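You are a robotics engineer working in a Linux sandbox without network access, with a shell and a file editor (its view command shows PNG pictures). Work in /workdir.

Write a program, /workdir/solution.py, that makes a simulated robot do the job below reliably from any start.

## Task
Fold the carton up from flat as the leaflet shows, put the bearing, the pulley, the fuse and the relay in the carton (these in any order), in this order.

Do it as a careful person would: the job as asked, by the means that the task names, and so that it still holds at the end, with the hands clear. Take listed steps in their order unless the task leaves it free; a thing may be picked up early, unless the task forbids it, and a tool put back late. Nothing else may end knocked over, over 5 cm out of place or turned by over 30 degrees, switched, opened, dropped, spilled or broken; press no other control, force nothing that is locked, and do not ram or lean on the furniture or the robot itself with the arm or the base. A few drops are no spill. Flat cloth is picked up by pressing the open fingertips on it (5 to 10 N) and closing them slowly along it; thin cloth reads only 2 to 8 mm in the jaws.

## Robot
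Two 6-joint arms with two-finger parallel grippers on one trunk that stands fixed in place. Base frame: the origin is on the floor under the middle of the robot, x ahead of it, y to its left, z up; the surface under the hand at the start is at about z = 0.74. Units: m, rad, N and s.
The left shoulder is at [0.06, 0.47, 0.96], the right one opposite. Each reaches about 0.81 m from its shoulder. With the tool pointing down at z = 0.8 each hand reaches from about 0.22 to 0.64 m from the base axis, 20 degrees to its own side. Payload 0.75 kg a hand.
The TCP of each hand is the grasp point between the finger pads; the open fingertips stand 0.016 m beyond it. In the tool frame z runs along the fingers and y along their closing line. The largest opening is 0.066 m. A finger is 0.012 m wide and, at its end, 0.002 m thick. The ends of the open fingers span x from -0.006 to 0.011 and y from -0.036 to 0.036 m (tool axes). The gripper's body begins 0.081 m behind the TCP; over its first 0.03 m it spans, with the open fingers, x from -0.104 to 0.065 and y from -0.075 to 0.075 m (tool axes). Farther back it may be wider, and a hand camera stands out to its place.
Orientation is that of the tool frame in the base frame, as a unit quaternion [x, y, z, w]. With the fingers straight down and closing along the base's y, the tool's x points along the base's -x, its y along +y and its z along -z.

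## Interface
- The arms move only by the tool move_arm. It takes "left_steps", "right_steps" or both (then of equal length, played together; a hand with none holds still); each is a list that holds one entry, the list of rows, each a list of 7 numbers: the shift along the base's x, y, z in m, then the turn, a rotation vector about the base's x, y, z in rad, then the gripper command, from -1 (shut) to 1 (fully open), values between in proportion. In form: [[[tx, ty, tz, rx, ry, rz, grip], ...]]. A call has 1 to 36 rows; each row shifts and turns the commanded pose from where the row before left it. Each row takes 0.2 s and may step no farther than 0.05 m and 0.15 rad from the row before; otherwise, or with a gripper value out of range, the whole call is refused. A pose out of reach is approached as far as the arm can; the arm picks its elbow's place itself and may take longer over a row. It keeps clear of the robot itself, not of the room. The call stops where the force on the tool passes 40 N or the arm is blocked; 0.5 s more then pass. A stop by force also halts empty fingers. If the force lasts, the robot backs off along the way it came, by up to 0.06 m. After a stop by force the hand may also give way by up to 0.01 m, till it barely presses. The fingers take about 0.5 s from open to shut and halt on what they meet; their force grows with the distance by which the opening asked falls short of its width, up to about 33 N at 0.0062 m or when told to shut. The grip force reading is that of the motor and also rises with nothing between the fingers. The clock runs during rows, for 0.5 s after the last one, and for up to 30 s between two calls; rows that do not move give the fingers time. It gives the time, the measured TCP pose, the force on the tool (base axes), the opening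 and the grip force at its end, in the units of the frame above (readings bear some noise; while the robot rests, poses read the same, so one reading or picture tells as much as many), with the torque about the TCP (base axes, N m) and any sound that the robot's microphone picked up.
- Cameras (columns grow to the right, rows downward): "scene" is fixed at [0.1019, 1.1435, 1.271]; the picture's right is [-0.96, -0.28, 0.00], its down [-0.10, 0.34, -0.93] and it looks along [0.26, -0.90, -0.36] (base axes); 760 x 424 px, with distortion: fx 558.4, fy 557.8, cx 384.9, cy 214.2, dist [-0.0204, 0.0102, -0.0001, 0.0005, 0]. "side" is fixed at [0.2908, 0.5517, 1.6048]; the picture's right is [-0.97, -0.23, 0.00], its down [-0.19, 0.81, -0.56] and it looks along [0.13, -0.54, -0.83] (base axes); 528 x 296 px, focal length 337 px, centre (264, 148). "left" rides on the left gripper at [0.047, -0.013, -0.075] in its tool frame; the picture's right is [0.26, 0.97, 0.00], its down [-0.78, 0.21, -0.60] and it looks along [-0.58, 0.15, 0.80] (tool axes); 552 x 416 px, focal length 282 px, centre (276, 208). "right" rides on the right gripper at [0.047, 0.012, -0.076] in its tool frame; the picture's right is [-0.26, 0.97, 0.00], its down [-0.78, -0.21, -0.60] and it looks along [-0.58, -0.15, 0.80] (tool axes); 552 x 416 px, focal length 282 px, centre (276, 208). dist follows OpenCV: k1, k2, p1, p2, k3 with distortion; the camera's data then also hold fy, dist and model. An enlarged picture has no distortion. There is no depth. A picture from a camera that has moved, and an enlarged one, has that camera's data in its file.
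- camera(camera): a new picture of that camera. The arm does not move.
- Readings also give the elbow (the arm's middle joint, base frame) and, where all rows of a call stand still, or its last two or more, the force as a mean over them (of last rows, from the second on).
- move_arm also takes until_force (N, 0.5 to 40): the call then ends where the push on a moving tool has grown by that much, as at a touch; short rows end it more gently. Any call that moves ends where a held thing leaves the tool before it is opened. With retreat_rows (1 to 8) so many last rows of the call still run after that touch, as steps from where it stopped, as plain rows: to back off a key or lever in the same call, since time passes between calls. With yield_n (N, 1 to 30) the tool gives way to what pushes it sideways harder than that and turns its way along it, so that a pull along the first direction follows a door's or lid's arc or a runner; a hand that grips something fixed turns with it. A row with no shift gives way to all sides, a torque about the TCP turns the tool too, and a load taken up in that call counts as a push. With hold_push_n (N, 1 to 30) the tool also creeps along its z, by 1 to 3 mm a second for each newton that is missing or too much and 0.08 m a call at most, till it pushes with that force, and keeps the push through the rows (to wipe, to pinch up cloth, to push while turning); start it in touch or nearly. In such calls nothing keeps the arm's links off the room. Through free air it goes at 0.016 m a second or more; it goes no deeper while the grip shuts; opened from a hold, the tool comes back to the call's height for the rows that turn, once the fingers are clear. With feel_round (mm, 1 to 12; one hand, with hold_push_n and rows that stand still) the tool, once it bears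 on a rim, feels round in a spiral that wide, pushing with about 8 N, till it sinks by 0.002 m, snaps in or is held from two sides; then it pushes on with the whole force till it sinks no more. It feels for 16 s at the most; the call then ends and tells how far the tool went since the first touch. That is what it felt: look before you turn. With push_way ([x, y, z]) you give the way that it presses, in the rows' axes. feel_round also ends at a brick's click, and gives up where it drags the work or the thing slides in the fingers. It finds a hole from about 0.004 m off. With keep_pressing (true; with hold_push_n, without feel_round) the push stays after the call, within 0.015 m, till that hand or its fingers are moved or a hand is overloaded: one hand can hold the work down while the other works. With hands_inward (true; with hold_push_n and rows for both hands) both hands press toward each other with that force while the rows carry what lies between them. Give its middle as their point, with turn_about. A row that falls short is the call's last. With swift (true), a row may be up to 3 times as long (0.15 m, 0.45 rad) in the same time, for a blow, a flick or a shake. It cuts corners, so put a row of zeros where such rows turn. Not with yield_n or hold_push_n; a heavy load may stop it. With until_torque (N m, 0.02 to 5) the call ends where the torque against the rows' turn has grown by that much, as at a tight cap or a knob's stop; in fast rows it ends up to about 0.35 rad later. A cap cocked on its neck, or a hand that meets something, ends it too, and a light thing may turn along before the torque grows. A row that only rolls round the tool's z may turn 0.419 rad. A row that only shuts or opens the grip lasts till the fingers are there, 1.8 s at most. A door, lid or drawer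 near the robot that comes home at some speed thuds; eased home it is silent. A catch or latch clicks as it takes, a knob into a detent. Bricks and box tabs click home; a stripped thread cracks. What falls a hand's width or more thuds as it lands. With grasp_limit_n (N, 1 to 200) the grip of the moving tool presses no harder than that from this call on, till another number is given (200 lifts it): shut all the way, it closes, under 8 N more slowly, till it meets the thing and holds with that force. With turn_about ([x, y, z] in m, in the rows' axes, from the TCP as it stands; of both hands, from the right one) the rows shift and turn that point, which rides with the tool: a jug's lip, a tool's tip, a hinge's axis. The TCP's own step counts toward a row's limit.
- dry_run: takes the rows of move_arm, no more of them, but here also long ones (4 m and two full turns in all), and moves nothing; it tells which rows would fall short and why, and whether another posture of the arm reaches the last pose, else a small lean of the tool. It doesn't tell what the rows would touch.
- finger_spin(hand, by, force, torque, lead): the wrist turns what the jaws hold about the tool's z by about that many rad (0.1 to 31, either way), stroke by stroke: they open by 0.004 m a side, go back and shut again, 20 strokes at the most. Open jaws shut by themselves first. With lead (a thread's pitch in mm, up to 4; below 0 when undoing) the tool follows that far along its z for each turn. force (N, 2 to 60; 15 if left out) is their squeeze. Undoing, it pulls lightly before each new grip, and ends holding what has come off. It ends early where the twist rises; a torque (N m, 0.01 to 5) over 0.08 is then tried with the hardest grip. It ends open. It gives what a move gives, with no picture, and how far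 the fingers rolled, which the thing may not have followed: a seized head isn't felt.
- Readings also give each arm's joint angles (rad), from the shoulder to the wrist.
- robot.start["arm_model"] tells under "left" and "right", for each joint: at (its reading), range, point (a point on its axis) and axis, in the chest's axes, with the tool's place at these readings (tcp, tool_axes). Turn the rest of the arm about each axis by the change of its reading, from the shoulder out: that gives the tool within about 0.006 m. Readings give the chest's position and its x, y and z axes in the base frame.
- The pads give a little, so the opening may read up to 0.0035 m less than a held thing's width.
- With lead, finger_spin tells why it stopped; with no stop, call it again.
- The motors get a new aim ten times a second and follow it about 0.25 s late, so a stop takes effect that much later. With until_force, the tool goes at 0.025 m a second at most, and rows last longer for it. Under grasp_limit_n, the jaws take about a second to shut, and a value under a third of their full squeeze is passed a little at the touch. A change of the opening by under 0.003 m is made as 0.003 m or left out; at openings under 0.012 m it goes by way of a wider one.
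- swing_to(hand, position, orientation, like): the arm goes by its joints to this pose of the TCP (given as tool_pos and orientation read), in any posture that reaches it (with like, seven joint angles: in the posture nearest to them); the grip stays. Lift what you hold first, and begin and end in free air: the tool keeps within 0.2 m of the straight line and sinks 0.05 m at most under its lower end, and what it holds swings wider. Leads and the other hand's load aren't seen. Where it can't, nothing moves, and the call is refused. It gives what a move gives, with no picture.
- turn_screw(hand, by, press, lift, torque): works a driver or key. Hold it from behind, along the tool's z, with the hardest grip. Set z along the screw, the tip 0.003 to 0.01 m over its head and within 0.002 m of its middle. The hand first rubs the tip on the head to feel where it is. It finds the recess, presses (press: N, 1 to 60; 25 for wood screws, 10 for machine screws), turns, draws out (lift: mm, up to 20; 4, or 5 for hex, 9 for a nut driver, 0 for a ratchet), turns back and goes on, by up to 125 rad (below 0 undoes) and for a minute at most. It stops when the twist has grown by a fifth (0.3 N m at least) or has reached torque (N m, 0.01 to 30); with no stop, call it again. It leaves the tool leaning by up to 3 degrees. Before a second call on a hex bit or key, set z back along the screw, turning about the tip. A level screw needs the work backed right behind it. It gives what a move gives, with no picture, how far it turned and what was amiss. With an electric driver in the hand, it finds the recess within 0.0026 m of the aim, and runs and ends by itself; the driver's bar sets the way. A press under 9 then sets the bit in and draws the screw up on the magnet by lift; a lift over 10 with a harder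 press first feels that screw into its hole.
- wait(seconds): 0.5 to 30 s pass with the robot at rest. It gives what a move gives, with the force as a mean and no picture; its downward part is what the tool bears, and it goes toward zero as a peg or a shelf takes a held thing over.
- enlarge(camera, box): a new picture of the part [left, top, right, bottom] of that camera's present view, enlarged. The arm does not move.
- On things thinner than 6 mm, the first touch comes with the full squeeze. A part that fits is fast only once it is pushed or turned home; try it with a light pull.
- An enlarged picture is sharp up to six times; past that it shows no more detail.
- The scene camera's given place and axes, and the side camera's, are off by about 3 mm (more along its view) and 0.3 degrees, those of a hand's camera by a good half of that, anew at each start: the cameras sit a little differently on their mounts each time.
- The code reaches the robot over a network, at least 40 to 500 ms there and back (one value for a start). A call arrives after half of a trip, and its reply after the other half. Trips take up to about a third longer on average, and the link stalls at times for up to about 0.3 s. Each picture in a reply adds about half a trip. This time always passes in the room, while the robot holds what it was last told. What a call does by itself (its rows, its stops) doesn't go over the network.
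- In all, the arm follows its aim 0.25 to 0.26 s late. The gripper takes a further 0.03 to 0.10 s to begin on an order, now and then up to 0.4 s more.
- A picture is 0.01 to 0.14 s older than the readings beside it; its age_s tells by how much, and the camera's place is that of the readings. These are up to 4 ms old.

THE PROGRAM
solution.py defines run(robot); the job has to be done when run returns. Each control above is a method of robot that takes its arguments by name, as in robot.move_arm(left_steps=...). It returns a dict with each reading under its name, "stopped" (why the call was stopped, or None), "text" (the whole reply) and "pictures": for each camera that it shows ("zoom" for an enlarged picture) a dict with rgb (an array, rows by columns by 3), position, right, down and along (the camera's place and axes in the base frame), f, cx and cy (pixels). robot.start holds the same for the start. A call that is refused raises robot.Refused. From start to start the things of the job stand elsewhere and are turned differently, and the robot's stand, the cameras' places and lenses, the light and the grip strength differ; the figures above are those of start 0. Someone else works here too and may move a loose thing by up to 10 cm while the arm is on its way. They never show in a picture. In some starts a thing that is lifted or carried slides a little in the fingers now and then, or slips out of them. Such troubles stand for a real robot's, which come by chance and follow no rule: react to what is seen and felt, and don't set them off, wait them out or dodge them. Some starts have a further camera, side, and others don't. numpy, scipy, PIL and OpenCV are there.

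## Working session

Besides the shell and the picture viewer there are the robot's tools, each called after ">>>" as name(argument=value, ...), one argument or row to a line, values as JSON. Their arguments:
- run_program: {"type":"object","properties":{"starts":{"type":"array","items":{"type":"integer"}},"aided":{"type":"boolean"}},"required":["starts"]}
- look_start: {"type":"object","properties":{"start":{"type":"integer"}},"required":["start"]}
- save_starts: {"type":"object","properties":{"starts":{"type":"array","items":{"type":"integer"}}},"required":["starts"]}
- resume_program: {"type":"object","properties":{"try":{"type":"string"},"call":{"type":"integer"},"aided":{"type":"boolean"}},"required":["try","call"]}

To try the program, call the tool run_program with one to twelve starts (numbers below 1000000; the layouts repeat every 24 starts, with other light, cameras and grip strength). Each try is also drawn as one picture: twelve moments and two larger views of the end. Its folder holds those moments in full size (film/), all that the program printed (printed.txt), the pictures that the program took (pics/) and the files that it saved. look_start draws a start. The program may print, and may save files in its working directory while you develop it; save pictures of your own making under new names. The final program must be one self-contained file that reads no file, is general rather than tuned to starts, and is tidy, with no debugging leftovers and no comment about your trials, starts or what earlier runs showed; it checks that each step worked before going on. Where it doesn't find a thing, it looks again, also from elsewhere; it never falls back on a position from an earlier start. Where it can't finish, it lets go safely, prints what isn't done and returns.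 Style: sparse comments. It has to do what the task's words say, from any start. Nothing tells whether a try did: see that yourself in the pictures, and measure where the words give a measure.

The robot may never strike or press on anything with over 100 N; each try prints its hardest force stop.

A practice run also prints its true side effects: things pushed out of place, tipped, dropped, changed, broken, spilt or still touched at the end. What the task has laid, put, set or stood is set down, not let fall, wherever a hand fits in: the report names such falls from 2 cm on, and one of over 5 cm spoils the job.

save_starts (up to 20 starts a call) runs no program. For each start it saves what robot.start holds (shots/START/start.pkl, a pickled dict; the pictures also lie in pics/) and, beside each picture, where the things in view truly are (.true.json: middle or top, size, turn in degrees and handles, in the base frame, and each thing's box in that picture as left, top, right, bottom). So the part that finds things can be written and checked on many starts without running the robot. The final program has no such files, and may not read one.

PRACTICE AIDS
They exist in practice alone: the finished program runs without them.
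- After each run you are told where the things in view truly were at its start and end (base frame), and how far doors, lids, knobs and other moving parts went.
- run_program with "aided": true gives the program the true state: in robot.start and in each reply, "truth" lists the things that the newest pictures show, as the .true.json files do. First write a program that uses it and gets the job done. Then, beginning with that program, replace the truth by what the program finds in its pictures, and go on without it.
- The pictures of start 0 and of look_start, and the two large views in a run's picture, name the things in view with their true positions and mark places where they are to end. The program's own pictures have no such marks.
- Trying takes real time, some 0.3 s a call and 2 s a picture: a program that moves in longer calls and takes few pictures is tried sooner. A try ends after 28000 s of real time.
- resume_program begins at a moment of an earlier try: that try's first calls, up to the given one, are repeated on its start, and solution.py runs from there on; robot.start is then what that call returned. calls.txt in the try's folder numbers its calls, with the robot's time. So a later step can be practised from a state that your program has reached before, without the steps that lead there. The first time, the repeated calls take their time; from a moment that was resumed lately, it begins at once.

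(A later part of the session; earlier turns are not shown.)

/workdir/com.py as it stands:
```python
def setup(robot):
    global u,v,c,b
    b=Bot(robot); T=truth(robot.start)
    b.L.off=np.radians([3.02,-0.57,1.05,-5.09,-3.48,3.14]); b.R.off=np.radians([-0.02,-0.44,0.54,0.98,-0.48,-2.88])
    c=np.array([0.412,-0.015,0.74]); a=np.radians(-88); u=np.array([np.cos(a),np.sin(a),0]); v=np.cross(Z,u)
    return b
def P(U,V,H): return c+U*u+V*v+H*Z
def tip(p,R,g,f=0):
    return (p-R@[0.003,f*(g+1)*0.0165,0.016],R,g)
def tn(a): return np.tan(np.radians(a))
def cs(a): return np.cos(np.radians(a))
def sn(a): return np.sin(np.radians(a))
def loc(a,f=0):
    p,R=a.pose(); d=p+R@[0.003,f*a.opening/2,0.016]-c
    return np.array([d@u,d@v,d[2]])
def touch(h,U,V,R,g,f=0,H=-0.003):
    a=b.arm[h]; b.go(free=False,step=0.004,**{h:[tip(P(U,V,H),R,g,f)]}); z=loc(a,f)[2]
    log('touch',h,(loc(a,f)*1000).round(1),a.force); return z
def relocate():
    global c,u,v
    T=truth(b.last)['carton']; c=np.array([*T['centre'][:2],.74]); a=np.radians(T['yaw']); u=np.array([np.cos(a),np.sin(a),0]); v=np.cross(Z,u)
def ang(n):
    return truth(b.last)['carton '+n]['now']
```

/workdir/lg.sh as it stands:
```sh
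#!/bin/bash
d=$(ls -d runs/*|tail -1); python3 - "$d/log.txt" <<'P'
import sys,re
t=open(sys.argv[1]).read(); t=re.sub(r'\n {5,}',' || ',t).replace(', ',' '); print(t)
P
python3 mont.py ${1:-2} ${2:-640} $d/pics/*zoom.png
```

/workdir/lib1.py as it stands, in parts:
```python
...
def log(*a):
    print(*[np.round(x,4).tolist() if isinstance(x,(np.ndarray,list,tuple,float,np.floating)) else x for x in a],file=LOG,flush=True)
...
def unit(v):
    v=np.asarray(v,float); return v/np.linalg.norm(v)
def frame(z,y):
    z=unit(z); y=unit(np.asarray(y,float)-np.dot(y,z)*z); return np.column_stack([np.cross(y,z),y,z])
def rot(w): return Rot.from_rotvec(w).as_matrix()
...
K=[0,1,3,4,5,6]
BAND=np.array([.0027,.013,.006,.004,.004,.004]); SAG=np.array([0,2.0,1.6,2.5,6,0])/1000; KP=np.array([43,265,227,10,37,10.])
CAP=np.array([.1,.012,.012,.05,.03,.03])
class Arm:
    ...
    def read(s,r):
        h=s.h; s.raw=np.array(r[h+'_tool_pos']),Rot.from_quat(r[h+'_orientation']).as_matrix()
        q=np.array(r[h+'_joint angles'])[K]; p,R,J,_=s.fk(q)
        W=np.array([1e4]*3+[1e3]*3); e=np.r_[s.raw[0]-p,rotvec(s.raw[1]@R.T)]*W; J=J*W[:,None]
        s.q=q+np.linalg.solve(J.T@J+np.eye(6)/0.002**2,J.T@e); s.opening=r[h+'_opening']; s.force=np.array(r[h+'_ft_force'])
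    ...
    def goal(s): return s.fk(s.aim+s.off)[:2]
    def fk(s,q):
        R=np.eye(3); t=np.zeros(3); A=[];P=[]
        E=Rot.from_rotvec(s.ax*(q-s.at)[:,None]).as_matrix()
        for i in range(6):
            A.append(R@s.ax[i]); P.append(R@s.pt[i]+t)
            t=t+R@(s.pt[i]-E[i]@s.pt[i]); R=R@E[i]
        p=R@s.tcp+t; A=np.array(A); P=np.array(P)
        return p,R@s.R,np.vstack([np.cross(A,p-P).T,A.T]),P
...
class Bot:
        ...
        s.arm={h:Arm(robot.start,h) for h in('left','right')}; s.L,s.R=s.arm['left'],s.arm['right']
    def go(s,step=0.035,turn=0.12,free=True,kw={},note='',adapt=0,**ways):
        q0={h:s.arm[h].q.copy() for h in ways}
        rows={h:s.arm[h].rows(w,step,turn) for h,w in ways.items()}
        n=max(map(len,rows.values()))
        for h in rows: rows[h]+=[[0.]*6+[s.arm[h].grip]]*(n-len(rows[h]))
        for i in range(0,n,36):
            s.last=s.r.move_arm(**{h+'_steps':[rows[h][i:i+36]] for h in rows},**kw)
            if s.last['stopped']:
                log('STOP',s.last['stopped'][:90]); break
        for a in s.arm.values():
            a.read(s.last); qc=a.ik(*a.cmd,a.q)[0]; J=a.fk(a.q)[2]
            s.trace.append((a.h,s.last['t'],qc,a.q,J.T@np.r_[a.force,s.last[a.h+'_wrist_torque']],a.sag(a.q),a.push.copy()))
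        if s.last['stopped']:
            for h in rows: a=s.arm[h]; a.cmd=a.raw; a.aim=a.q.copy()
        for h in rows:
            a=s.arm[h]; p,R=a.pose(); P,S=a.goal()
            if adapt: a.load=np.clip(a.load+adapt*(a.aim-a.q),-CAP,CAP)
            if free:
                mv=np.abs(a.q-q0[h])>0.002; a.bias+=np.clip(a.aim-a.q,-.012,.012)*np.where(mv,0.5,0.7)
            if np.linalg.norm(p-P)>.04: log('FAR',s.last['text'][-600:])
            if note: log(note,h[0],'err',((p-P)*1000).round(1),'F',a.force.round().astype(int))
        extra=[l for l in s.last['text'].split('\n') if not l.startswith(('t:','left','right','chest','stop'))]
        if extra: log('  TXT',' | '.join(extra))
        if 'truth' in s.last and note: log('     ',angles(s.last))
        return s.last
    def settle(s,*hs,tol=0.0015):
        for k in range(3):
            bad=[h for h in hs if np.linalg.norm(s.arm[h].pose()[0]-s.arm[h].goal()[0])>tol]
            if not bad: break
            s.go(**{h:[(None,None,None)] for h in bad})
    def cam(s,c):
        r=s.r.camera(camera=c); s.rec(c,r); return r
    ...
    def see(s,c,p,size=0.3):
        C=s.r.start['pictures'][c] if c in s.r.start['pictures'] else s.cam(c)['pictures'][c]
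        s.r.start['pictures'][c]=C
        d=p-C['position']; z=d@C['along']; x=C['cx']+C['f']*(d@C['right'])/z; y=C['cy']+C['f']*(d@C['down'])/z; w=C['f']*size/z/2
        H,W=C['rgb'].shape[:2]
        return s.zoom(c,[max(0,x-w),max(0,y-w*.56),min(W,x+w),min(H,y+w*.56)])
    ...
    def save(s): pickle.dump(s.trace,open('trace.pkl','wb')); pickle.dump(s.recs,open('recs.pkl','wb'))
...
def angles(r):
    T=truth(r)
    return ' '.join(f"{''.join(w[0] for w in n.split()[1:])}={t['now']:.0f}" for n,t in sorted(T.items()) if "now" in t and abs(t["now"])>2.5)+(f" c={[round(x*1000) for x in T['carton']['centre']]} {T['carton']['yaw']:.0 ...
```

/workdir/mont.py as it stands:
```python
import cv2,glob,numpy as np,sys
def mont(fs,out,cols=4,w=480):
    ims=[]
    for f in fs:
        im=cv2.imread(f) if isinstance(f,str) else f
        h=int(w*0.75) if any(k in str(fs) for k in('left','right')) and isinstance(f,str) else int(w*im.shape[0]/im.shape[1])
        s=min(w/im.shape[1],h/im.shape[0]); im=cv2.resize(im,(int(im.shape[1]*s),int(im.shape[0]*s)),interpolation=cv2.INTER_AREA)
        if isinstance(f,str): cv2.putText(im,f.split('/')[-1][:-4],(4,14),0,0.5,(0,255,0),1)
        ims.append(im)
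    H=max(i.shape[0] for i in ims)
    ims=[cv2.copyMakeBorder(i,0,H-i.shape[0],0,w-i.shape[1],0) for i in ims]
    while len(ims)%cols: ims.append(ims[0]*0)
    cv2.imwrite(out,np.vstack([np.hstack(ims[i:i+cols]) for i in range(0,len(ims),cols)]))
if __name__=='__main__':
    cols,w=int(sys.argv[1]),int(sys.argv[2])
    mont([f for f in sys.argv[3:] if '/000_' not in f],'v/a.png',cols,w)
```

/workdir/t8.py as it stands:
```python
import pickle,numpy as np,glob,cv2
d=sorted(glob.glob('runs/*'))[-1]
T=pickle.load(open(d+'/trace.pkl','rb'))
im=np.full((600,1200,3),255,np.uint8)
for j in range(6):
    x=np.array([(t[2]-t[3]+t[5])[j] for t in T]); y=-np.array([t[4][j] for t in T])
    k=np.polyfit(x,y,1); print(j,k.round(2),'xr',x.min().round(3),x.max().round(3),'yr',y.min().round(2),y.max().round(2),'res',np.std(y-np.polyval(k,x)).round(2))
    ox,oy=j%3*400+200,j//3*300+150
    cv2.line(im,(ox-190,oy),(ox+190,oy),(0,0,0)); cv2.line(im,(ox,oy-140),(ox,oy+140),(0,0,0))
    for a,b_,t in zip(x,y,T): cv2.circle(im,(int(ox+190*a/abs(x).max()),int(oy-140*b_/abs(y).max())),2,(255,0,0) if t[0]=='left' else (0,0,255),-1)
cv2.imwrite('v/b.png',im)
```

```bash
cd /workdir; sed -i "s/^im=np.full/T=[t for t in T if abs(t[2]-t[3]).max()<.12 and t[1]<95]\nim=np.full/" t8.py; python3 t8.py
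```

```text
0 [79.31  0.16] xr -0.023 0.067 yr -1.81 6.06 res 0.72
1 [195.35   0.7 ] xr -0.025 0.048 yr -3.57 12.87 res 2.07
2 [278.48   1.37] xr -0.022 0.023 yr -3.4 9.11 res 1.51
3 [62.25 -0.19] xr -0.024 0.03 yr -1.7 1.88 res 0.33
4 [90.98  0.22] xr -0.014 0.024 yr -3.65 4.62 res 1.37
5 [8.46 0.01] xr -0.032 0.012 yr -0.36 0.14 res 0.07
```

View /workdir/v/b.png

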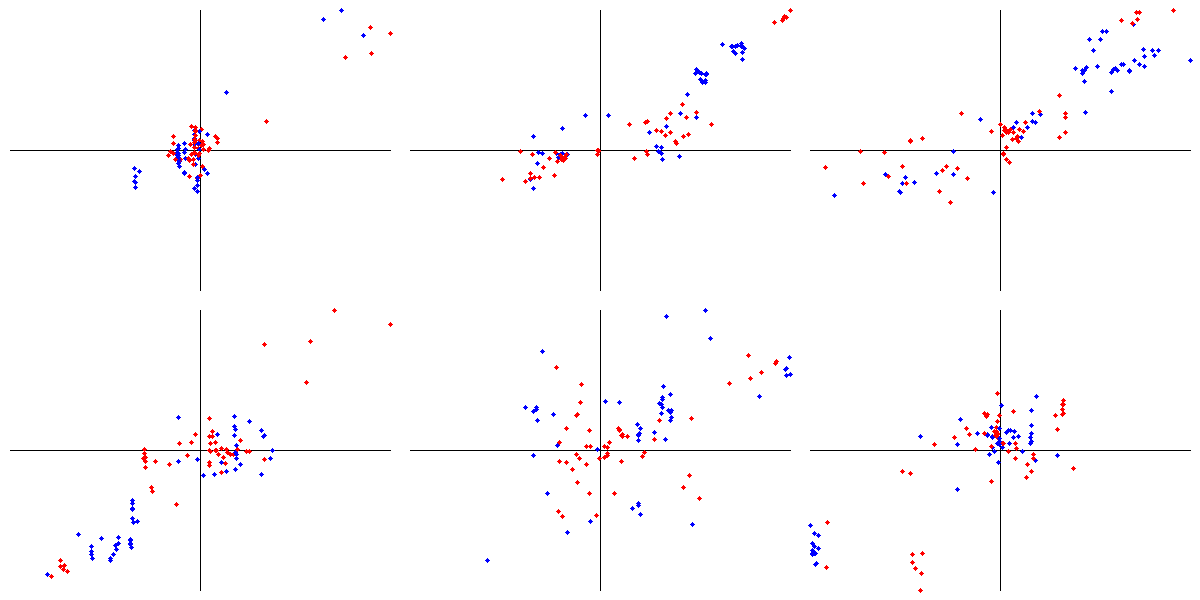

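```bash
cd /workdir
sed -i 's/KP=np.array(\[43,265,227,10,37,10.\])/KP=np.array([90,250,270,60,90,10.])/; s/CAP=np.array(\[.1,.012,.012,.05,.03,.03\])/CAP=np.array([.05,.012,.012,.02,.02,.02])/' lib1.py
cat > p3.py <<'E'
HAND={-1:'left',1:'right'}; SU={'left':-1,'right':1}
def side(h,lean=30,tilt=0):
    s=SU[h]; return frame(-Z-s*tn(lean)*u-tn(tilt)*v/cs(lean),-s*v)
def endwise(h,tilt,lean=0):
    s=SU[h]; return frame(-Z-s*tn(tilt)*u-tn(lean)*v,-u)
def fsign(R,d): return 1 if R[:,1]@d>0 else -1
def reach(a): return round(float(np.linalg.norm(a.fk(a.aim+a.off)[3][4]-a.pt[1])),3)
HOLD={}
def park(h):
    a=b.arm[h]; s=SU[h]; a.push=0*Z; a.load*=0; p,R=a.goal(); HOLD.pop(h,0)
    b.go(free=False,**{h:[(p-.03*R[:,2],R,None),(np.r_[(p-.03*R[:,2])[:2],.88],R,None),(np.array([.36,-s*.24,.9]),R,None)]})
def hold(h,U,V,R,g=1,f=18,x=None):
    a=b.arm[h]; a.push=0*Z
    b.go(**{h:[tip(P(U,V,.11),R,g),tip(P(U,V,.02),R,g)]}); b.settle(h)
    z=touch(h,U,V,R,g,H=.001); a.push=-f*Z; HOLD[h]=a.push
    b.go(free=False,**{h:[tip(P(U,V,z),R,g)]},note='hold'); relocate(); log('reach',reach(a))
    if x is not None:
        p,R=a.goal(); d=np.array([x-c[0],-c[1],0]); a.push=HOLD[h]+5*unit(d)
        b.go(free=False,step=.008,**{h:[(p+d,R,None)]}); a.push=HOLD[h]; b.go(free=False,note='drag',**{h:[(None,None,None)]}); relocate()
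class Tip:
    def __init__(s,h,R,w,out):
        s.h=h; s.a=b.arm[h]; s.R=R; s.w=w; s.f=fsign(R,out) if out is not None else 0; s.z=.003
    def to(s,pts,n=None,step=.02,free=False,adapt=0):
        way=[]
        for U,V,H,*w in pts:
            s.w=w[0] if w else s.w; way.append(tip(P(U,V,H+s.z),s.R,s.w/.033-1,s.f))
        ways={s.h:way}
        for h,f in HOLD.items():
            if h!=s.h and not free: b.arm[h].push=f-.4*s.a.push*[1,1,0]; ways[h]=[(None,None,None)]
        b.go(adapt=adapt,who=s.h,free=free,step=step,**ways)
        if n is not None: log(n,'aim',np.round(np.array(pts[-1][:3])*1000).astype(int),'at',((loc(s.a,s.f)-[0,0,s.z])*1000).round().astype(int),s.a.force.round().astype(int),angles(b.last))
    def plant(s,U,V):
        s.to([(U,V,.11),(U,V,.015)],step=.035,free=True); b.settle(s.h); s.z=touch(s.h,U,V,s.R,s.w/.033-1,s.f,H=-.001)
def view(U=0,V=0,w=.4): b.see('scene',P(U,V,.04),w)
def handle(h,sv,F=7):
    s=SU[h]; o=HAND[-s]; V0=sv*.1; a=b.arm[h]
    hold(o,-s*.1,V0,side(o,20),-1)
    t=Tip(h,endwise(h,14),.066,s*u); t.plant(s*.1905,V0)
    def arc(d,r): return (s*(.1147+r*cs(d)),V0,r*sn(d))
    a.push=-s*F*u; t.to([(s*.1865,V0,0)]*2,'push')
    for ds in ((3,6,10,14),(18,22,26),(30,34,38)):
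        a.push=F*(-s*cs(ds[1])*u-sn(ds[1])*Z); t.to([arc(d,.0715) for d in ds],'ear' if ds[0]>20 else None,.004)
    a.push=0*Z
    t.to([arc(36,.085),(s*.205,V0,.035)])
    t.R=endwise(h,42); V0=sv*.105
    t.to([(s*.205,V0,.02),(s*.2,V0,.005),(s*.166,V0,.007)],'under')
    b.go(free=False,**{h:[(None,None,-1)]*3}); log(a.opening)
    park(o)
    p0,R0=a.goal(); c0=P(0,sv*.077,.003); top=45 if sv<0 else 60
    def at(d): E=rot(sv*np.radians(d)*u); return (c0+E@(p0-c0),E@R0,None)
    b.go(free=False,note='roll',**{h:[at(d) for d in range(5,top+1,5)]})
    b.go(free=False,**{h:[at(d) for d in np.linspace(top,.6*(top-14),4)]})
    b.go(free=False,**{h:[(None,None,.5)]*3})
    p,R=a.goal(); b.go(**{h:[(p-.06*R[:,2],None,None)]}); park(h); relocate()
def flatten(h,sv):
    s=SU[h]; t=Tip(h,side(h,15),0,None); w=ang('front wall' if sv<0 else 'back wall')
    def pt(d,k=.014): return (s*(.1147+.056*cs(d)),sv*(.077+k*cs(w)-.056*sn(d)*sn(w)),k*sn(w)+.056*sn(d)*cs(w))
    p=pt(35); t.to([(p[0],p[1],.1),p],None,.035,True); t.to([pt(20),pt(10),pt(0),pt(-3)],'flat',.008); t.to([pt(30),(p[0],p[1],.1)],'rel')
def overfold(h,sv,U0):
    s=SU[h]; o=HAND[-s]; a=b.arm[h]
    b.go(**{h:[tip(P(s*.16,sv*.11,.12),side(h,32,sv*8),1)]})
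    hold(o,U0-s*.01,-sv*.035,side(o,28),-1,20)
    t=Tip(h,side(h,32,sv*8),.066,sv*v); t.z=.006
    t.to([(U0,sv*.144,.1),(U0,sv*.144,.004)],'down',.035,True); log('reach',reach(a))
    t.to([(U0,sv*.133,.004)])
    for V,H,f,w in ((.126,.014,6,.06),(.116,.024,6,.055),(.10,.032,6,.045),(.08,.038,6,.045),(.063,.038,6,.045),(.052,.033,6,.045),(.044,.025,4,.045),(.039,.017,2,.045),(.037,.011,1,.045)):
        a.push=-f*sv*v; t.to([(U0,sv*V,H,w)],'push',.006,adapt=.5)
    a.push=0*Z; a.load*=0
    t.to([(U0,sv*.045,.03),(U0,sv*.07,.045),(U0,sv*.1,.045),(U0,sv*.1,.1)],'off')
    park(h); park(o); relocate()
def ear(h,sv):
    s=SU[h]; w=ang('front wall' if sv<0 else 'back wall')
    t=Tip(h,side(h,15),0,None)
    def pt(p,d=.052,k=.032,off=.012):
        al=d*cs(p)+off*sn(p); n=d*sn(p)-off*cs(p)
        return (s*(.1147+al),sv*(.077+k*cs(w)-n*sn(w)),k*sn(w)+n*cs(w))
    p=pt(-10); t.to([(p[0],p[1],.11),p],None,.035,True)
    t.to([pt(a) for a in range(10,91,20)]+[pt(a) for a in range(110,161,10)],'ear150',.015)
    t.to([pt(a) for a in range(130,79,-20)]+[pt(70)]); p=pt(70); t.to([(p[0],p[1],.12)],'off')
def ears(h):
    s=SU[h]; o=HAND[-s]
    hold(o,-s*.06,0,side(o,20),0,14)
    ear(h,-1); ear(h,1); park(h); park(o); relocate()
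def end(h,F=5):
    s=SU[h]; o=HAND[-s]; a=b.arm[h]
    hold(o,-s*.04,0,side(o,20),0,18)
    t=Tip(h,endwise(h,14),.066,s*u); t.plant(s*.242,0)
    def pol(r,d): return r*np.array([cs(d),sn(d)])
    def at(p): return (s*(.118+p[0]),0,p[1])
    def edge(A,C): return at(pol(.061,A)+pol(.059,A+C))
    a.push=-s*F*u; t.to([(s*.238,0,0)]*2,'push')
    for L in ([(d,d) for d in (1,2,4,7,10)],[(d,13) for d in (14,18,22,26)],[(d,14) for d in (31,36,42)]):
        d=L[1][0]+6; a.push=F*(-s*cs(d)*u-sn(d)*Z); t.to([edge(*x) for x in L],'flap',.005)
    a.push=0*Z
    t.to([at(pol(.145,45)),at(pol(.145,20))],'off')
    def pose(A,C,w,tilt):
        B=A+C; T=pol(.061,A)
        p=T+pol(.059,B)+[.004,-.016] if B<104 else T+pol(.043,B)+pol(.003,B-90)
        R=endwise(h,tilt); U,V,H=at(p)
        return tip(P(U,V,H+t.z),R,w/.033-1,fsign(R,-s*u))
    p,R,g=pose(12,0,.015,12)
    b.go(free=False,note='under',**{h:[(p+s*.02*u+.01*Z,R,g),(p+s*.005*u,R,g)]})
    def run_(L,n,f): a.push=f; b.go(free=False,step=.012,note=n,**{h:[pose(*x) for x in L]})
    run_([(20,8,.015,12),(28,18,.015,12),(35,26,.015,12)],'up',-s*2*u)
    run_([(35,C,.015,12) for C in (40,55,70)],'curl',-s*3*u-Z)
    run_([(A,72,.015+(A-35)/55*.045,15) for A in (46,57,68,79,90)],'raise',-s*2*u-2*Z); view(s*.12,0,.3)
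    run_([(90,85,.058,18),(90,100,.054,16),(90,115,.048,12)],'over',-3*Z); view(s*.12,0,.3)
    run_([(90,130,.042,9),(90,145,.033,6),(90,160,.023,3)],'down',-2*Z); view(s*.12,0,.3)
    run_([(90,172,.014,0),(90,180,.010,0)],'home',0*Z)
    b.go(free=False,note='squeeze',**{h:[(None,None,-1)]*3}); log(a.opening)
    b.go(free=False,note='open',**{h:[(None,None,.2)]*3})
    p,R=a.goal(); b.go(free=False,**{h:[(p+.08*Z,R,None)]}); park(h); park(o); relocate(); view(s*.1)
def run(robot):
    b=setup(robot); b.cam('side')
    try:
        handle('right',1); handle('right',-1)
        hold('left',-.03,0,side('left',25),1,18,.405); flatten('right',1); flatten('right',-1); park('right'); park('left')
        overfold('left',1,-.08)
        hold('left',-.03,-.02,side('left',25),0,18,.425); park('left')
        overfold('left',-1,-.02)
        hold('left',-.03,0,side('left',25),0,18,.40); park('left')
        ears('left'); ears('right'); view()
        end('right')
    finally: b.save()
E
sed -i "s/note='',adapt=0,/note='',adapt=0,who=None,/; s/if adapt: a.load/if adapt and h==who: a.load/" lib1.py
cat lib1.py com.py p3.py > solution.py
```

```text
(no output)
```

>>> run_program(
  starts=[4],
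  aided=true,
)

```text
start 4: the program ran to its end; ended at 306 s after 180 calls; force stops 1, the hardest at 40 N; side effects: none; picture: runs/030_start4/film.png
truly, at the start (base frame, m): carton middle [0.412, -0.015, 0.741], turned -88.0 degrees; bearing middle [0.458, 0.274, 0.75], turned 107.0 degrees; carton inside top [0.416, -0.014, 0.743], turned -88.0 degrees; pulley middle [0.488, 0.381, 0.755], turned 166.0 degrees; fuse middle [0.283, -0.354, 0.754], turned 149.0 degrees; relay middle [0.627, -0.362, 0.756], turned 27.0 degrees; carton left front ear middle [0.302, 0.131, 0.741], turned to 0.0 degrees (shut 90.0, open 0.0); carton left outer wall middle [0.407, 0.133, 0.741], turned to 0.0 degrees (shut 90.0, open 0.0); carton left wall top middle [0.405, 0.165, 0.741], turned to 0.0 degrees (shut 90.0, open 0.0); carton left inner wall middle [0.404, 0.197, 0.741], turned to 0.0 degrees (shut 90.0, open 0.0); carton right front ear middle [0.314, -0.168, 0.741], turned to 0.0 degrees (shut 90.0, open 0.0); carton front wall middle [0.307, -0.019, 0.741], turned to 0.0 degrees (shut 90.0, open 0.0); carton right outer wall middle [0.418, -0.162, 0.741], turned to 0.0 degrees (shut 90.0, open 0.0); carton right wall top middle [0.42, -0.194, 0.741], turned to 0.0 degrees (shut 90.0, open 0.0); carton right inner wall middle [0.421, -0.226, 0.741], turned to 0.0 degrees (shut 90.0, open 0.0); carton left back ear middle [0.511, 0.139, 0.741], turned to 0.0 degrees (shut 90.0, open 0.0)
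truly, at the end (base frame, m): carton middle [0.391, 0.01, 0.741], turned -81.0 degrees; bearing middle [0.458, 0.274, 0.75], turned 107.0 degrees; carton inside top [0.395, 0.01, 0.743], turned -81.0 degrees; pulley middle [0.488, 0.381, 0.755], turned 166.0 degrees; fuse middle [0.283, -0.354, 0.754], turned 149.0 degrees; relay middle [0.627, -0.362, 0.756], turned 27.0 degrees; carton left inner wall middle [0.358, 0.219, 0.742], turned to 0.0 degrees (shut 90.0, open 0.0); carton left wall top middle [0.363, 0.188, 0.742], turned to -0.0 degrees (shut 90.0, open 0.0); carton right front ear middle [0.314, -0.147, 0.767], turned to -35.9 degrees (shut 90.0, open 0.0); carton left back ear middle [0.432, 0.141, 0.782], turned to 75.5 degrees (shut 90.0, open 0.0); carton right inner wall middle [0.423, -0.199, 0.742], turned to 0.2 degrees (shut 90.0, open 0.0); carton left outer wall middle [0.368, 0.156, 0.742], turned to 0.1 degrees (shut 90.0, open 0.0); carton right wall top middle [0.418, -0.168, 0.742], turned to -0.0 degrees (shut 90.0, open 0.0); carton left front ear middle [0.27, 0.136, 0.767], turned to -35.9 degrees (shut 90.0, open 0.0); carton right outer wall middle [0.413, -0.136, 0.742], turned to 0.0 degrees (shut 90.0, open 0.0); carton right back ear middle [0.47, -0.102, 0.782], turned to 77.1 degrees (shut 90.0, open 0.0)
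truly, parts that move: carton left front ear turns from 90 (shut) to 0 (open) degrees: 0 at the start, -75.3 to 0.8 on the way, -35.9 at the end; carton left outer wall turns from 90 (shut) to 0 (open) degrees: 0 at the start, 0 to 0.8 on the way, 0.1 at the end; carton left wall top turns from 90 (shut) to 0 (open) degrees: 0 at the start, 0 to 0 on the way, -0 at the end; carton left inner wall turns from 90 (shut) to 0 (open) degrees: 0 at the start, 0 to 0.1 on the way, 0 at the end; carton right front ear turns from 90 (shut) to 0 (open) degrees: 0 at the start, -75.3 to 47.4 on the way, -35.9 at the end; carton front wall turns from 90 (shut) to 0 (open) degrees: 0 at the start, -0.1 to 160.6 on the way, 84.2 at the end; carton right outer wall turns from 90 (shut) to 0 (open) degrees: 0 at the start, -1.5 to 0.3 on the way, 0 at the end; carton right wall top turns from 90 (shut) to 0 (open) degrees: 0 at the start, -0.1 to 0.3 on the way, -0 at the end
```

```bash
cd /workdir; ./lg.sh 3 420 | grep -v -e ^touch -e ^reach
```

```text
hold l err [2.8 -0.4 -0.1] F [12 -8 11] || c=[414 -15 742] -88 0
push aim [186 100 0] at [185 99 1] [-9 -11 2]  c=[413 -14 742] -88 0
ear aim [171 100 44] at [155 89 38] [1 1 -5] rbe=6 c=[413 -14 742] -88 0
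under aim [166 105 7] at [179 111 6] [-8 -6 4] rbe=10 c=[413 -14 742] -88 0
0.0027
roll r err [3.1 1.6 7.3] F [1 -1 9] || bw=56 rbe=47 c=[418 -5 742] -87 0
hold l err [0.5 -1.3 -0.0] F [2 -4 21] || c=[413 -8 742] -87 0
push aim [186 -100 0] at [189 -100 0] [-7 -14 5] rbe=24 c=[413 -8 742] -87 0
ear aim [171 -100 44] at [173 -99 44] [0 -5 -2] rbe=24 rfe=38 c=[413 -7 742] -87 0
under aim [166 -105 7] at [167 -105 6] [-5 -4 4] rbe=24 rfe=19 c=[413 -7 742] -87 0
0.0019
roll r err [2.6 -0.9 1.4] F [-7 -2 5] || fw=43 rbe=24 rfe=46 c=[410 -6 742] -85 1
hold l err [-0.6 -0.0 0.1] F [8 -10 9] || bw=24 fw=18 rfe=24 c=[415 -7 741] -84 0
drag l err [-0.2 2.7 -0.5] F [-7 8 24] || bw=24 fw=18 rfe=23 c=[407 1 741] -84 0
flat aim [171 91 3] at [169 90 4] [-14 -7 8] bw=15 fw=18 c=[407 1 741] -84 0
rel aim [161 77 100] at [161 76 98] [1 0 -5] bw=19 fw=18 rbe=8 c=[407 1 741] -84 0
flat aim [171 -91 1] at [171 -89 3] [2 -2 10] bw=19 fw=11 c=[407 1 741] -84 0
rel aim [161 -81 100] at [160 -81 100] [0 1 -5] bw=19 fw=13 rfe=9 c=[407 0 741] -84 0
hold r err [0.5 -1.3 -0.1] F [8 11 12] || bw=19 fw=13 rfe=9 c=[404 3 742] -84 0
down aim [-80 144 4] at [-77 143 5] [-7 4 4] bw=19 fw=13 rfe=9 c=[404 2 741] -84 0
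push aim [-80 126 14] at [-81 123 11] [10 -4 -5] bw=30 fw=13 rfe=9 c=[404 2 741] -84 0
push aim [-80 116 24] at [-81 116 22] [16 -6 -5] bw=43 fw=13 rfe=9 c=[404 3 741] -84 0
push aim [-80 100 32] at [-82 104 31] [17 -6 -6] bw=58 fw=13 rbe=9 rfe=9 c=[404 3 741] -84 0
push aim [-80 80 38] at [-83 84 39] [14 -4 -4] bw=80 fw=13 rbe=9 rfe=9 c=[404 3 741] -84 0
push aim [-80 63 38] at [-84 69 40] [15 -2 -3] bw=99 fw=13 rbe=9 rfe=9 c=[404 3 741] -84 0
push aim [-80 52 33] at [-84 63 38] [16 -1 -2] bw=109 fw=13 rbe=8 rfe=9 c=[404 3 742] -84 0
STOP stopped in row 2 (right hand): the force on the tool passed its limit at 40 N (the reading
push aim [-80 44 25] at [-83 56 30] [1 -1 -1] bw=112 fw=13 rfe=9 c=[398 3 741] -82 0
push aim [-80 39 17] at [-81 51 27] [14 0 3] bw=100 fw=14 rbe=9 rfe=9 c=[389 1 741] -81 0
push aim [-80 37 11] at [-80 50 26] [9 3 8] bw=102 fw=14 rbe=8 rfe=9 c=[388 0 742] -81 0
off aim [-80 100 100] at [-77 105 111] [1 0 -6] bw=66 fw=14 rbe=9 rfe=9 c=[387 1 741] -81 0
hold l err [0.4 0.8 0.0] F [6 -9 8] || bw=65 fw=14 rfe=10 c=[385 -3 741] -80 0
drag l err [-12.0 -6.2 -0.4] F [-9 6 24] || bw=65 fw=14 rfe=10 c=[410 -6 741] -81 0
hold r err [0.9 1.5 -0.5] F [9 10 18] || bw=65 fw=14 rbe=9 c=[411 -1 741] -81 0
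down aim [-20 -144 4] at [-21 -141 5] [-1 4 4] bw=65 fw=14 rbe=9 rfe=10 c=[411 -1 741] -81 0
push aim [-20 -126 14] at [-21 -130 11] [-8 0 -6] bw=65 fw=22 rbe=9 rfe=10 c=[411 -1 741] -81 0
push aim [-20 -116 24] at [-20 -125 21] [-9 0 -7] bw=65 fw=34 rbe=9 rfe=10 c=[411 -2 741] -81 0
push aim [-20 -100 32] at [-16 -111 34] [-12 1 -2] bw=65 fw=54 rbe=9 rfe=10 c=[412 -3 741] -81 0
push aim [-20 -80 38] at [-17 -76 40] [-10 0 2] bw=65 fw=94 rbe=9 rfe=10 c=[412 -3 741] -81 0
push aim [-20 -63 38] at [-17 -68 40] [-14 6 6] bw=65 fw=104 rbe=9 rfe=10 c=[412 -3 742] -81 0
push aim [-20 -52 33] at [-22 -44 36] [-11 2 4] bw=65 fw=135 rbe=9 c=[413 -3 741] -81 0
push aim [-20 -44 25] at [-21 -40 31] [-14 10 14] bw=65 fw=142 lfe=-13 rbe=9 rfe=-14 c=[413 -3 741] -81 0
push aim [-20 -39 17] at [-19 -35 26] [-12 12 20] bw=64 fw=150 lfe=-34 rbe=9 rfe=-35 c=[415 -5 741] -81 0
push aim [-20 -37 11] at [-19 -30 18] [-9 10 20] bw=64 fw=161 lfe=-75 rbe=9 rfe=-75 c=[415 -5 741] -81 0
off aim [-20 -100 100] at [-19 -101 97] [-1 -1 -7] bw=64 fw=85 lfe=-36 rbe=9 rfe=-36 c=[415 -5 741] -81 0
hold l err [1.0 -1.0 -0.1] F [5 -6 15] || bw=64 fw=85 lfe=-36 rfe=-36 c=[411 -10 741] -81 0
drag l err [-1.8 4.6 -0.6] F [-9 10 22] || bw=64 fw=84 lfe=-36 rfe=-36 c=[398 4 741] -81 0
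hold r err [-1.4 -0.9 -0.1] F [-3 -4 16] || bw=64 fw=84 rbe=9 rfe=-36 c=[397 5 741] -81 0
ear150 aim [-70 -51 35] at [-70 -51 35] [-5 7 3] bw=64 fw=84 lfe=-36 rbe=9 rfe=-36 c=[397 5 741] -81 0
off aim [-144 -36 120] at [-142 -36 122] [0 -1 -6] bw=64 fw=84 lfe=-36 rbe=9 rfe=-36 c=[397 5 741] -81 0
ear150 aim [-70 65 41] at [-69 62 40] [-10 8 2] bw=62 fw=84 lbe=150 rbe=9 rfe=-36 c=[397 6 741] -81 0
off aim [-144 51 120] at [-142 51 119] [1 -1 -6] bw=61 fw=84 lbe=76 rbe=9 rfe=-36 c=[397 6 741] -81 0
hold l err [1.0 -0.2 -0.1] F [8 -8 5] || bw=61 fw=84 lbe=76 lfe=-36 rfe=-36 c=[395 3 741] -81 0
ear150 aim [70 -51 35] at [71 -51 32] [8 8 -4] bw=61 fw=84 lbe=76 lfe=-36 rfe=-36 c=[395 4 741] -81 0
off aim [144 -36 120] at [142 -34 119] [1 0 -5] bw=61 fw=84 lbe=76 lfe=-36 rfe=-36 c=[395 4 741] -81 0
ear150 aim [70 67 42] at [71 67 40] [-10 -10 2] bw=62 fw=84 lbe=76 lfe=-36 rbe=152 c=[395 4 741] -81 0
off aim [144 53 120] at [142 55 116] [2 0 -5] bw=60 fw=84 lbe=76 lfe=-36 rbe=77 c=[395 4 741] -81 0
hold l err [0.6 -1.0 -0.1] F [3 -4 15] || bw=60 fw=84 lbe=76 lfe=-36 rbe=77 rfe=-36 c=[395 4 741] -81 0
push aim [238 0 0] at [238 1 1] [-7 -8 1] bw=60 fw=84 lbe=76 rbe=77 rfe=-36 c=[394 4 741] -81 0
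flap aim [234 0 31] at [230 1 32] [2 0 -6] bw=60 fw=84 lbe=76 rbe=77 rfe=-36 c=[394 5 741] -81 0
flap aim [219 0 64] at [209 0 65] [1 0 -5] bw=60 fw=84 lbe=76 rbe=77 rfe=-36 c=[394 5 741] -81 0
flap aim [196 0 90] at [188 0 88] [1 0 -6] bw=60 fw=84 lbe=76 rbe=77 rfe=-36 c=[394 5 741] -81 0
off aim [254 0 50] at [255 4 52] [2 1 4] bw=60 fw=84 lbe=76 lfe=-36 rbe=77 c=[394 5 741] -81 0
under r err [1.6 -0.6 1.6] F [-7 -4 3] || bw=60 fw=84 lbe=76 lfe=-36 rbe=77 c=[394 5 741] -81 0
up r err [2.0 5.9 1.7] F [0 1 -7] || bw=60 fw=84 lbe=76 rbe=77 rfe=-36 c=[394 5 741] -81 0
curl r err [0.3 6.9 1.1] F [-8 -6 0] || bw=60 fw=84 lbe=76 rbe=77 rfe=-36 c=[394 5 741] -81 0
raise r err [1.0 3.0 -1.4] F [-7 -6 2] || bw=60 fw=84 lbe=76 rbe=77 rfe=-36 c=[394 5 741] -81 0
over r err [1.6 -1.2 -3.4] F [-8 -7 1] || bw=60 fw=84 lbe=76 rbe=77 rfe=-36 c=[394 5 741] -81 0
down r err [2.3 -1.4 -2.6] F [-8 -8 2] || bw=60 fw=84 lbe=76 rbe=77 rfe=-36 c=[394 5 741] -81 0
home r err [3.6 0.6 0.2] F [7 8 -3] || bw=60 fw=84 lbe=76 rbe=76 rfe=-36 c=[394 5 741] -81 0
squeeze r err [2.4 0.7 0.2] F [5 4 -4] || bw=60 fw=84 lbe=76 rbe=77 rfe=-36 c=[394 5 741] -81 0
0.0
open r err [2.0 1.3 0.6] F [2 2 -3] || bw=60 fw=84 lbe=76 rbe=77 rfe=-36 c=[394 5 741] -81 0
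```

```bash
cd /workdir
python3 - <<'E'
s=open('p3.py').read()
s=s.replace("def handle(h,sv,F=7)","def handle(h,sv,F=11)")
s=s.replace("a.push=-s*F*u; t.to([(s*.1865,V0,0)]*2,'push')","a.push=-s*F*u-2*Z; t.to([(s*.1865,V0,0)]*2,'push')")
s=s.replace("side(o,28),-1,20)","side(o,28),-1,16)")
s=s.replace("(.08,.038,6,.045),(.063,.038,6,.045),(.052,.033,6,.045),(.044,.025,4,.045),(.039,.017,2,.045),(.037,.011,1,.045))","(.08,.044,7,.045),(.063,.045,7,.045),(.052,.041,8,.045),(.044,.036,7,.045),(.039,.029,5,.045),(.037,.021,3,.045))")
s=s.replace("def end(h,F=5)","def end(h,F=10)")
a=s.index("    a.push=-s*F*u; t.to([(s*.238"); e=s.index("    def pose(A,C")
s=s[:a]+'''    log('END')
    a.push=-s*F*u-2*Z; t.to([(s*.238,0,0)]*2,'push')
    for L in ([(d/3,d) for d in (2,5,8,12,16)],[(6,d) for d in (20,24,28)],[(6,d) for d in (33,38,44)],[(6,d) for d in (50,56)]):
        d=L[1][1]+3; a.push=F*(-s*cs(d)*u-sn(d)*Z); t.to([edge(*x) for x in L],'flap',.005)
    a.push=0*Z
    t.to([at(pol(.125,30)),at(pol(.145,15))],'off')
'''+s[e:]
s=s.replace("p,R,g=pose(12,0,.015,12)","p,R,g=pose(2,18,.015,12)").replace("[(20,8,.015,12),(28,18,.015,12),(35,26,.015,12)]","[(12,25,.015,12),(25,28,.015,12),(35,30,.015,12)]")
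s=s.replace("p=pt(-10); t.to([(p[0],p[1],.11),p],None,.035,True)\n    t.to([pt(a) for a in range(10,91,20)]","p=pt(-35); t.to([(p[0],p[1],.11),p],None,.035,True)\n    t.to([pt(a) for a in range(-10,91,20)]")
open('p3.py','w').write(s)
E
cat lib1.py com.py p3.py > solution.py
```

```text
(no output)
```

>>> run_program(
  starts=[4],
  aided=true,
)

```text
start 4: the program ran to its end; ended at 307 s after 180 calls; force stops 2, the hardest at 40 N; side effects: none; picture: runs/031_start4/film.png
truly, at the start (base frame, m): carton middle [0.412, -0.015, 0.741], turned -88.0 degrees; bearing middle [0.458, 0.274, 0.75], turned 107.0 degrees; carton inside top [0.416, -0.014, 0.743], turned -88.0 degrees; pulley middle [0.488, 0.381, 0.755], turned 166.0 degrees; fuse middle [0.283, -0.354, 0.754], turned 149.0 degrees; relay middle [0.627, -0.362, 0.756], turned 27.0 degrees; carton left front ear middle [0.302, 0.131, 0.741], turned to 0.0 degrees (shut 90.0, open 0.0); carton left outer wall middle [0.407, 0.133, 0.741], turned to 0.0 degrees (shut 90.0, open 0.0); carton left wall top middle [0.405, 0.165, 0.741], turned to 0.0 degrees (shut 90.0, open 0.0); carton left inner wall middle [0.404, 0.197, 0.741], turned to 0.0 degrees (shut 90.0, open 0.0); carton right front ear middle [0.314, -0.168, 0.741], turned to 0.0 degrees (shut 90.0, open 0.0); carton front wall middle [0.307, -0.019, 0.741], turned to 0.0 degrees (shut 90.0, open 0.0); carton right outer wall middle [0.418, -0.162, 0.741], turned to 0.0 degrees (shut 90.0, open 0.0); carton right wall top middle [0.42, -0.194, 0.741], turned to 0.0 degrees (shut 90.0, open 0.0); carton right inner wall middle [0.421, -0.226, 0.741], turned to 0.0 degrees (shut 90.0, open 0.0); carton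 left back ear middle [0.511, 0.139, 0.741], turned to 0.0 degrees (shut 90.0, open 0.0)
truly, at the end (base frame, m): carton middle [0.401, 0.023, 0.741], turned -89.0 degrees; bearing middle [0.46, 0.286, 0.75], turned 106.0 degrees; carton inside top [0.405, 0.023, 0.743], turned -89.0 degrees; pulley middle [0.488, 0.381, 0.755], turned 166.0 degrees; fuse middle [0.283, -0.354, 0.754], turned 149.0 degrees; relay middle [0.627, -0.362, 0.756], turned 27.0 degrees; carton right inner wall middle [0.404, -0.112, 0.828], turned to 3.0 degrees (shut 90.0, open 0.0); carton right wall top middle [0.405, -0.12, 0.797], turned to 35.8 degrees (shut 90.0, open 0.0); carton left front ear middle [0.326, 0.146, 0.785], turned to 74.2 degrees (shut 90.0, open 0.0); carton left back ear middle [0.461, 0.147, 0.783], turned to 77.9 degrees (shut 90.0, open 0.0); carton left inner wall middle [0.396, 0.235, 0.742], turned to 0.1 degrees (shut 90.0, open 0.0); carton left wall top middle [0.397, 0.203, 0.742], turned to 0.2 degrees (shut 90.0, open 0.0); carton right front ear middle [0.332, -0.096, 0.786], turned to 85.4 degrees (shut 90.0, open 0.0); carton right outer wall middle [0.404, -0.108, 0.768], turned to 64.5 degrees (shut 90.0, open 0.0); carton left outer wall middle [0.398, 0.171, 0.742], turned to 0.3 degrees (shut 90.0, open 0.0); carton right back ear middle [0.466, -0.092, 0.783], turned to 88.1 degrees (shut 90.0, open 0.0)
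truly, parts that move: carton left front ear turns from 90 (shut) to 0 (open) degrees: 0 at the start, 0 to 148.2 on the way, 74.2 at the end; carton left outer wall turns from 90 (shut) to 0 (open) degrees: 0 at the start, 0 to 0.7 on the way, 0.3 at the end; carton left wall top turns from 90 (shut) to 0 (open) degrees: 0 at the start, 0 to 0.2 on the way, 0.2 at the end; carton left inner wall turns from 90 (shut) to 0 (open) degrees: 0 at the start, 0 to 0.1 on the way, 0.1 at the end; carton right front ear turns from 90 (shut) to 0 (open) degrees: 0 at the start, -0.7 to 151.8 on the way, 85.4 at the end; carton front wall turns from 90 (shut) to 0 (open) degrees: 0 at the start, 0 to 99 on the way, 44.6 at the end; carton right outer wall turns from 90 (shut) to 0 (open) degrees: 0 at the start, -2.4 to 118.4 on the way, 64.5 at the end; carton right wall top turns from 90 (shut) to 0 (open) degrees: 0 at the start, -0.2 to 68.5 on the way, 35.8 at the end
```

```bash
cd /workdir; ./lg.sh 3 420 | grep -v -e ^touch -e ^reach -e ^hold -e ^rel -e ^flat -e ^drag| sed 's/ 74[12]\]/]/; s/ aim / /'
```

```text
push [186 100 0] at [185 100 0] [-10 -15 3]  c=[413 -14] -88 0
ear [171 100 44] at [173 99 40] [0 -8 0] rbe=34 c=[413 -13] -88 0
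under [166 105 7] at [167 105 7] [-8 -3 3] rbe=18 c=[413 -13] -88 0
0.0019
roll r err [-0.1 1.5 1.9] F [2 -1 5] || bw=59 rbe=47 c=[417 -9] -89 0
push [186 -100 0] at [188 -100 0] [-7 -17 6] rbe=24 c=[412 -11] -89 0
ear [171 -100 44] at [171 -99 45] [1 -8 -1] rbe=24 rfe=39 c=[413 -9] -88 0
under [166 -105 7] at [166 -106 7] [-4 -3 4] rbe=24 rfe=20 c=[413 -10] -88 0
0.0019
roll r err [1.7 -1.3 1.4] F [-6 -2 5] || fw=42 rbe=24 rfe=46 c=[410 -11] -86 0
down [-80 144 4] at [-76 142 5] [-10 6 4] bw=20 fw=13 rfe=9 c=[404 1] -86 0
push [-80 126 14] at [-80 123 11] [16 -6 -5] bw=30 fw=13 rfe=9 c=[404 1] -86 0
push [-80 116 24] at [-80 115 22] [18 -7 -6] bw=44 fw=13 rfe=9 c=[404 1] -86 0
push [-80 100 32] at [-81 102 31] [19 -7 -4] bw=61 fw=13 rfe=9 c=[404 1] -86 0
push [-80 80 44] at [-82 78 39] [17 -7 -9] bw=88 fw=13 rbe=8 rfe=9 c=[404 1] -86 0
push [-80 63 45] at [-84 67 43] [19 -6 -9] bw=102 fw=13 rbe=8 rfe=9 c=[404 1] -86 0
push [-80 52 41] at [-85 58 42] [17 -4 -6] bw=114 fw=13 rbe=8 rfe=9 c=[404 1] -86 1
push [-80 44 36] at [-80 46 40] [14 -2 -3] bw=128 fw=13 rfe=9 c=[404 1] -86 0
push [-80 39 29] at [-73 39 38] [5 1 9] bw=135 fw=13 rfe=9 c=[404 1] -86 0
push [-80 37 21] at [-73 41 32] [4 -1 13] bw=138 fw=13 lbe=-6 rbe=-6 rfe=9 c=[404 1] -86 0
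off [-80 100 100] at [-83 102 97] [1 -1 -6] bw=74 fw=13 rfe=9 c=[404 1] -86 0
STOP stopped in row 3 (left hand): the force on the tool passed its limit at 40 N (the readings
down [-20 -144 4] at [-16 -142 10] [-4 6 4] bw=74 fw=13 rfe=9 c=[404 -6] -86 0
push [-20 -126 14] at [-16 -132 14] [-8 0 -6] bw=74 fw=20 rfe=9 c=[404 -6] -86 0
push [-20 -116 24] at [-15 -126 26] [-11 1 -4] bw=74 fw=32 rfe=10 c=[405 -6] -86 0
push [-20 -100 32] at [-19 -99 33] [-7 -1 -7] bw=73 fw=41 rfe=10 c=[427 -4] -88 0
push [-20 -80 44] at [-19 -74 46] [-6 -3 -5] bw=73 fw=67 rfe=10 c=[431 -4] -88 0
push [-20 -63 45] at [-20 -56 50] [-12 4 3] bw=73 fw=85 rfe=10 c=[432 -3] -88 0
push [-20 -52 41] at [-20 -44 47] [-11 4 4] bw=73 fw=98 rfe=10 c=[432 -3] -88 0
push [-20 -44 36] at [-19 -45 38] [-12 6 8] bw=73 fw=99 rfe=10 c=[432 -3] -88 0
push [-20 -39 29] at [-17 -46 30] [-12 7 8] bw=73 fw=99 rfe=10 c=[432 -3] -88 0
push [-20 -37 21] at [-15 -48 20] [-13 6 10] bw=73 fw=98 rfe=10 c=[432 -3] -88 0
off [-20 -100 100] at [-17 -98 101] [0 -1 -7] bw=73 fw=54 rfe=10 c=[431 -3] -88 0
ear150 [-70 -73 43] at [-68 -69 44] [-3 4 3] bw=73 fw=51 lfe=148 rfe=10 c=[406 6] -88 0
off [-144 -60 120] at [-142 -57 120] [1 0 -6] bw=73 fw=51 lfe=75 rfe=10 c=[406 6] -88 0
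ear150 [-70 59 39] at [-69 60 38] [-10 8 3] bw=72 fw=51 lbe=155 lfe=75 rfe=10 c=[406 6] -88 0
off [-144 44 120] at [-142 46 117] [1 -2 -6] bw=68 fw=51 lbe=79 rfe=10 c=[406 6] -88 0
ear150 [70 -75 43] at [71 -74 43] [-4 -6 2] bw=68 fw=50 lbe=79 lfe=75 rfe=149 c=[404 3] -88 0
off [144 -63 120] at [144 -64 119] [1 0 -5] bw=68 fw=50 lbe=79 lfe=75 rfe=76 c=[404 3] -88 0
ear150 [70 62 41] at [70 62 41] [-10 -8 2] bw=70 fw=50 lbe=79 lfe=75 rbe=153 rfe=76 c=[403 3] -88 0
off [144 48 120] at [144 45 118] [0 1 -5] bw=68 fw=50 lbe=79 lfe=75 rbe=78 c=[403 3] -88 0
END
push [238 0 0] at [238 -1 0] [-8 -14 4] bw=68 fw=50 lbe=78 lfe=75 rbe=78 rfe=76 c=[400 7] -88 0
flap [234 0 27] at [234 -1 27] [-1 -9 -5] bw=68 fw=50 lbe=78 lfe=75 rbe=78 rfe=76 riw=10 row=4 rwt=10 c=[400 7] -88 0
flap [228 0 39] at [230 -1 37] [0 -8 -4] bw=68 fw=50 lbe=78 lfe=75 rbe=78 rfe=76 riw=12 row=6 rwt=13 c=[401 7] -88 0
flap [217 0 52] at [218 -1 49] [1 -5 -4] bw=68 fw=50 lbe=78 lfe=75 rbe=78 rfe=76 riw=15 row=4 rwt=30 c=[401 7] -88 0
flap [206 0 58] at [210 -1 55] [-1 -5 -3] bw=68 fw=50 lbe=78 lfe=75 rbe=78 rfe=76 riw=15 row=4 rwt=40 c=[401 7] -88 0
off [258 0 38] at [259 0 39] [2 1 3] bw=68 fw=50 lbe=78 lfe=75 rbe=78 rfe=76 rwt=14 c=[401 7] -88 0
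under r err [-0.4 1.0 0.7] F [-6 -2 4] || bw=68 fw=50 lbe=78 lfe=75 rbe=78 rwt=14 c=[401 7] -88 0
up r err [-0.2 -0.7 -0.4] F [0 -2 -6] || bw=68 fw=50 lbe=78 lfe=75 rbe=78 rfe=76 riw=13 row=21 rwt=38 c=[401 7] -88 0
curl r err [-0.3 -0.2 0.1] F [-7 -8 2] || bw=68 fw=50 lbe=78 lfe=75 rbe=78 rfe=76 riw=15 row=24 rwt=68 c=[401 7] -88 0
raise r err [-0.3 1.9 2.4] F [-5 -6 5] || bw=69 fw=53 lbe=78 lfe=75 rbe=104 rfe=113 riw=11 row=81 rwt=66 c=[401 6] -88 0
over r err [0.3 11.9 22.0] F [-10 -7 24] || bw=74 fw=58 lbe=78 lfe=75 rbe=123 rfe=134 riw=13 row=97 rwt=59 c=[401 6] -88 0
FAR  1.435 0.457 0.752 -1.045]
left_elbow: [0.2449 0.297 1.131]
right_tool_pos: [0.4099 -0.0823 0.8092]
right_orientation: [0.003 0.998 0.056 0.023]
right_ft_force: [-8.3 -1.8 26.2]
right_wrist_torque: [0.19 0.25 -0.23]
right_opening: 0.0221
right_gripper_force: 0.0
right_joint angles: [0.82 0.691 0.0 1.388 0.052 0.951 0.798]
right_elbow: [0.222 -0.2971 1.153]
right joints allow a turn about the tool's z of: [2.269 -3.84]
chest position: [-0.0006 0.0003 0.96]
chest axes: [[1.0 0.0 0.0008] [0.0 1.0 -0.0002] [-0.0008 0.0002 1.0]]
stops so far: 1 the hardest at 40 N
down r err [-0.2 25.8 32.9] F [-8 -2 26] || bw=56 fw=54 lbe=78 lfe=75 rbe=154 rfe=151 riw=7 row=114 rwt=57 c=[401 6] -88 0
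FAR  0.0 1.435 0.459 0.752 -1.047]
left_elbow: [0.2449 0.297 1.131]
right_tool_pos: [0.4099 -0.086 0.8082]
right_orientation: [-0.001 0.999 0.032 0.029]
right_ft_force: [4.6 13.7 18.2]
right_wrist_torque: [0.2 0.49 -0.24]
right_opening: 0.0109
right_gripper_force: 3.0
right_joint angles: [0.831 0.7 0.0 1.37 0.002 0.984 0.827]
right_elbow: [0.221 -0.2939 1.151]
right joints allow a turn about the tool's z of: [2.269 -3.84]
chest position: [-0.0006 0.0004 0.96]
chest axes: [[1.0 0.0 0.0007] [0.0 1.0 -0.0003] [-0.0007 0.0003 1.0]]
stops so far: 1 the hardest at 40 N
home r err [-0.5 29.3 34.8] F [5 14 18] || bw=52 fw=49 lbe=78 lfe=75 rbe=153 rfe=152 riw=5 row=115 rwt=64 c=[401 6] -88 0
STOP stopped in row 3 (right hand): the force on the tool passed its limit at 40 N (the reading
squeeze r err [0.0 0.0 0.0] F [2 2 3] || bw=49 fw=46 lbe=78 lfe=75 rbe=154 rfe=149 riw=3 row=118 rwt=36 c=[401 6] -88 0
0.0
open r err [5.2 -5.1 2.7] F [6 4 -1] || bw=48 fw=45 lbe=78 lfe=74 rbe=143 rfe=138 riw=3 row=116 rwt=36 c=[404 19] -88 0
```

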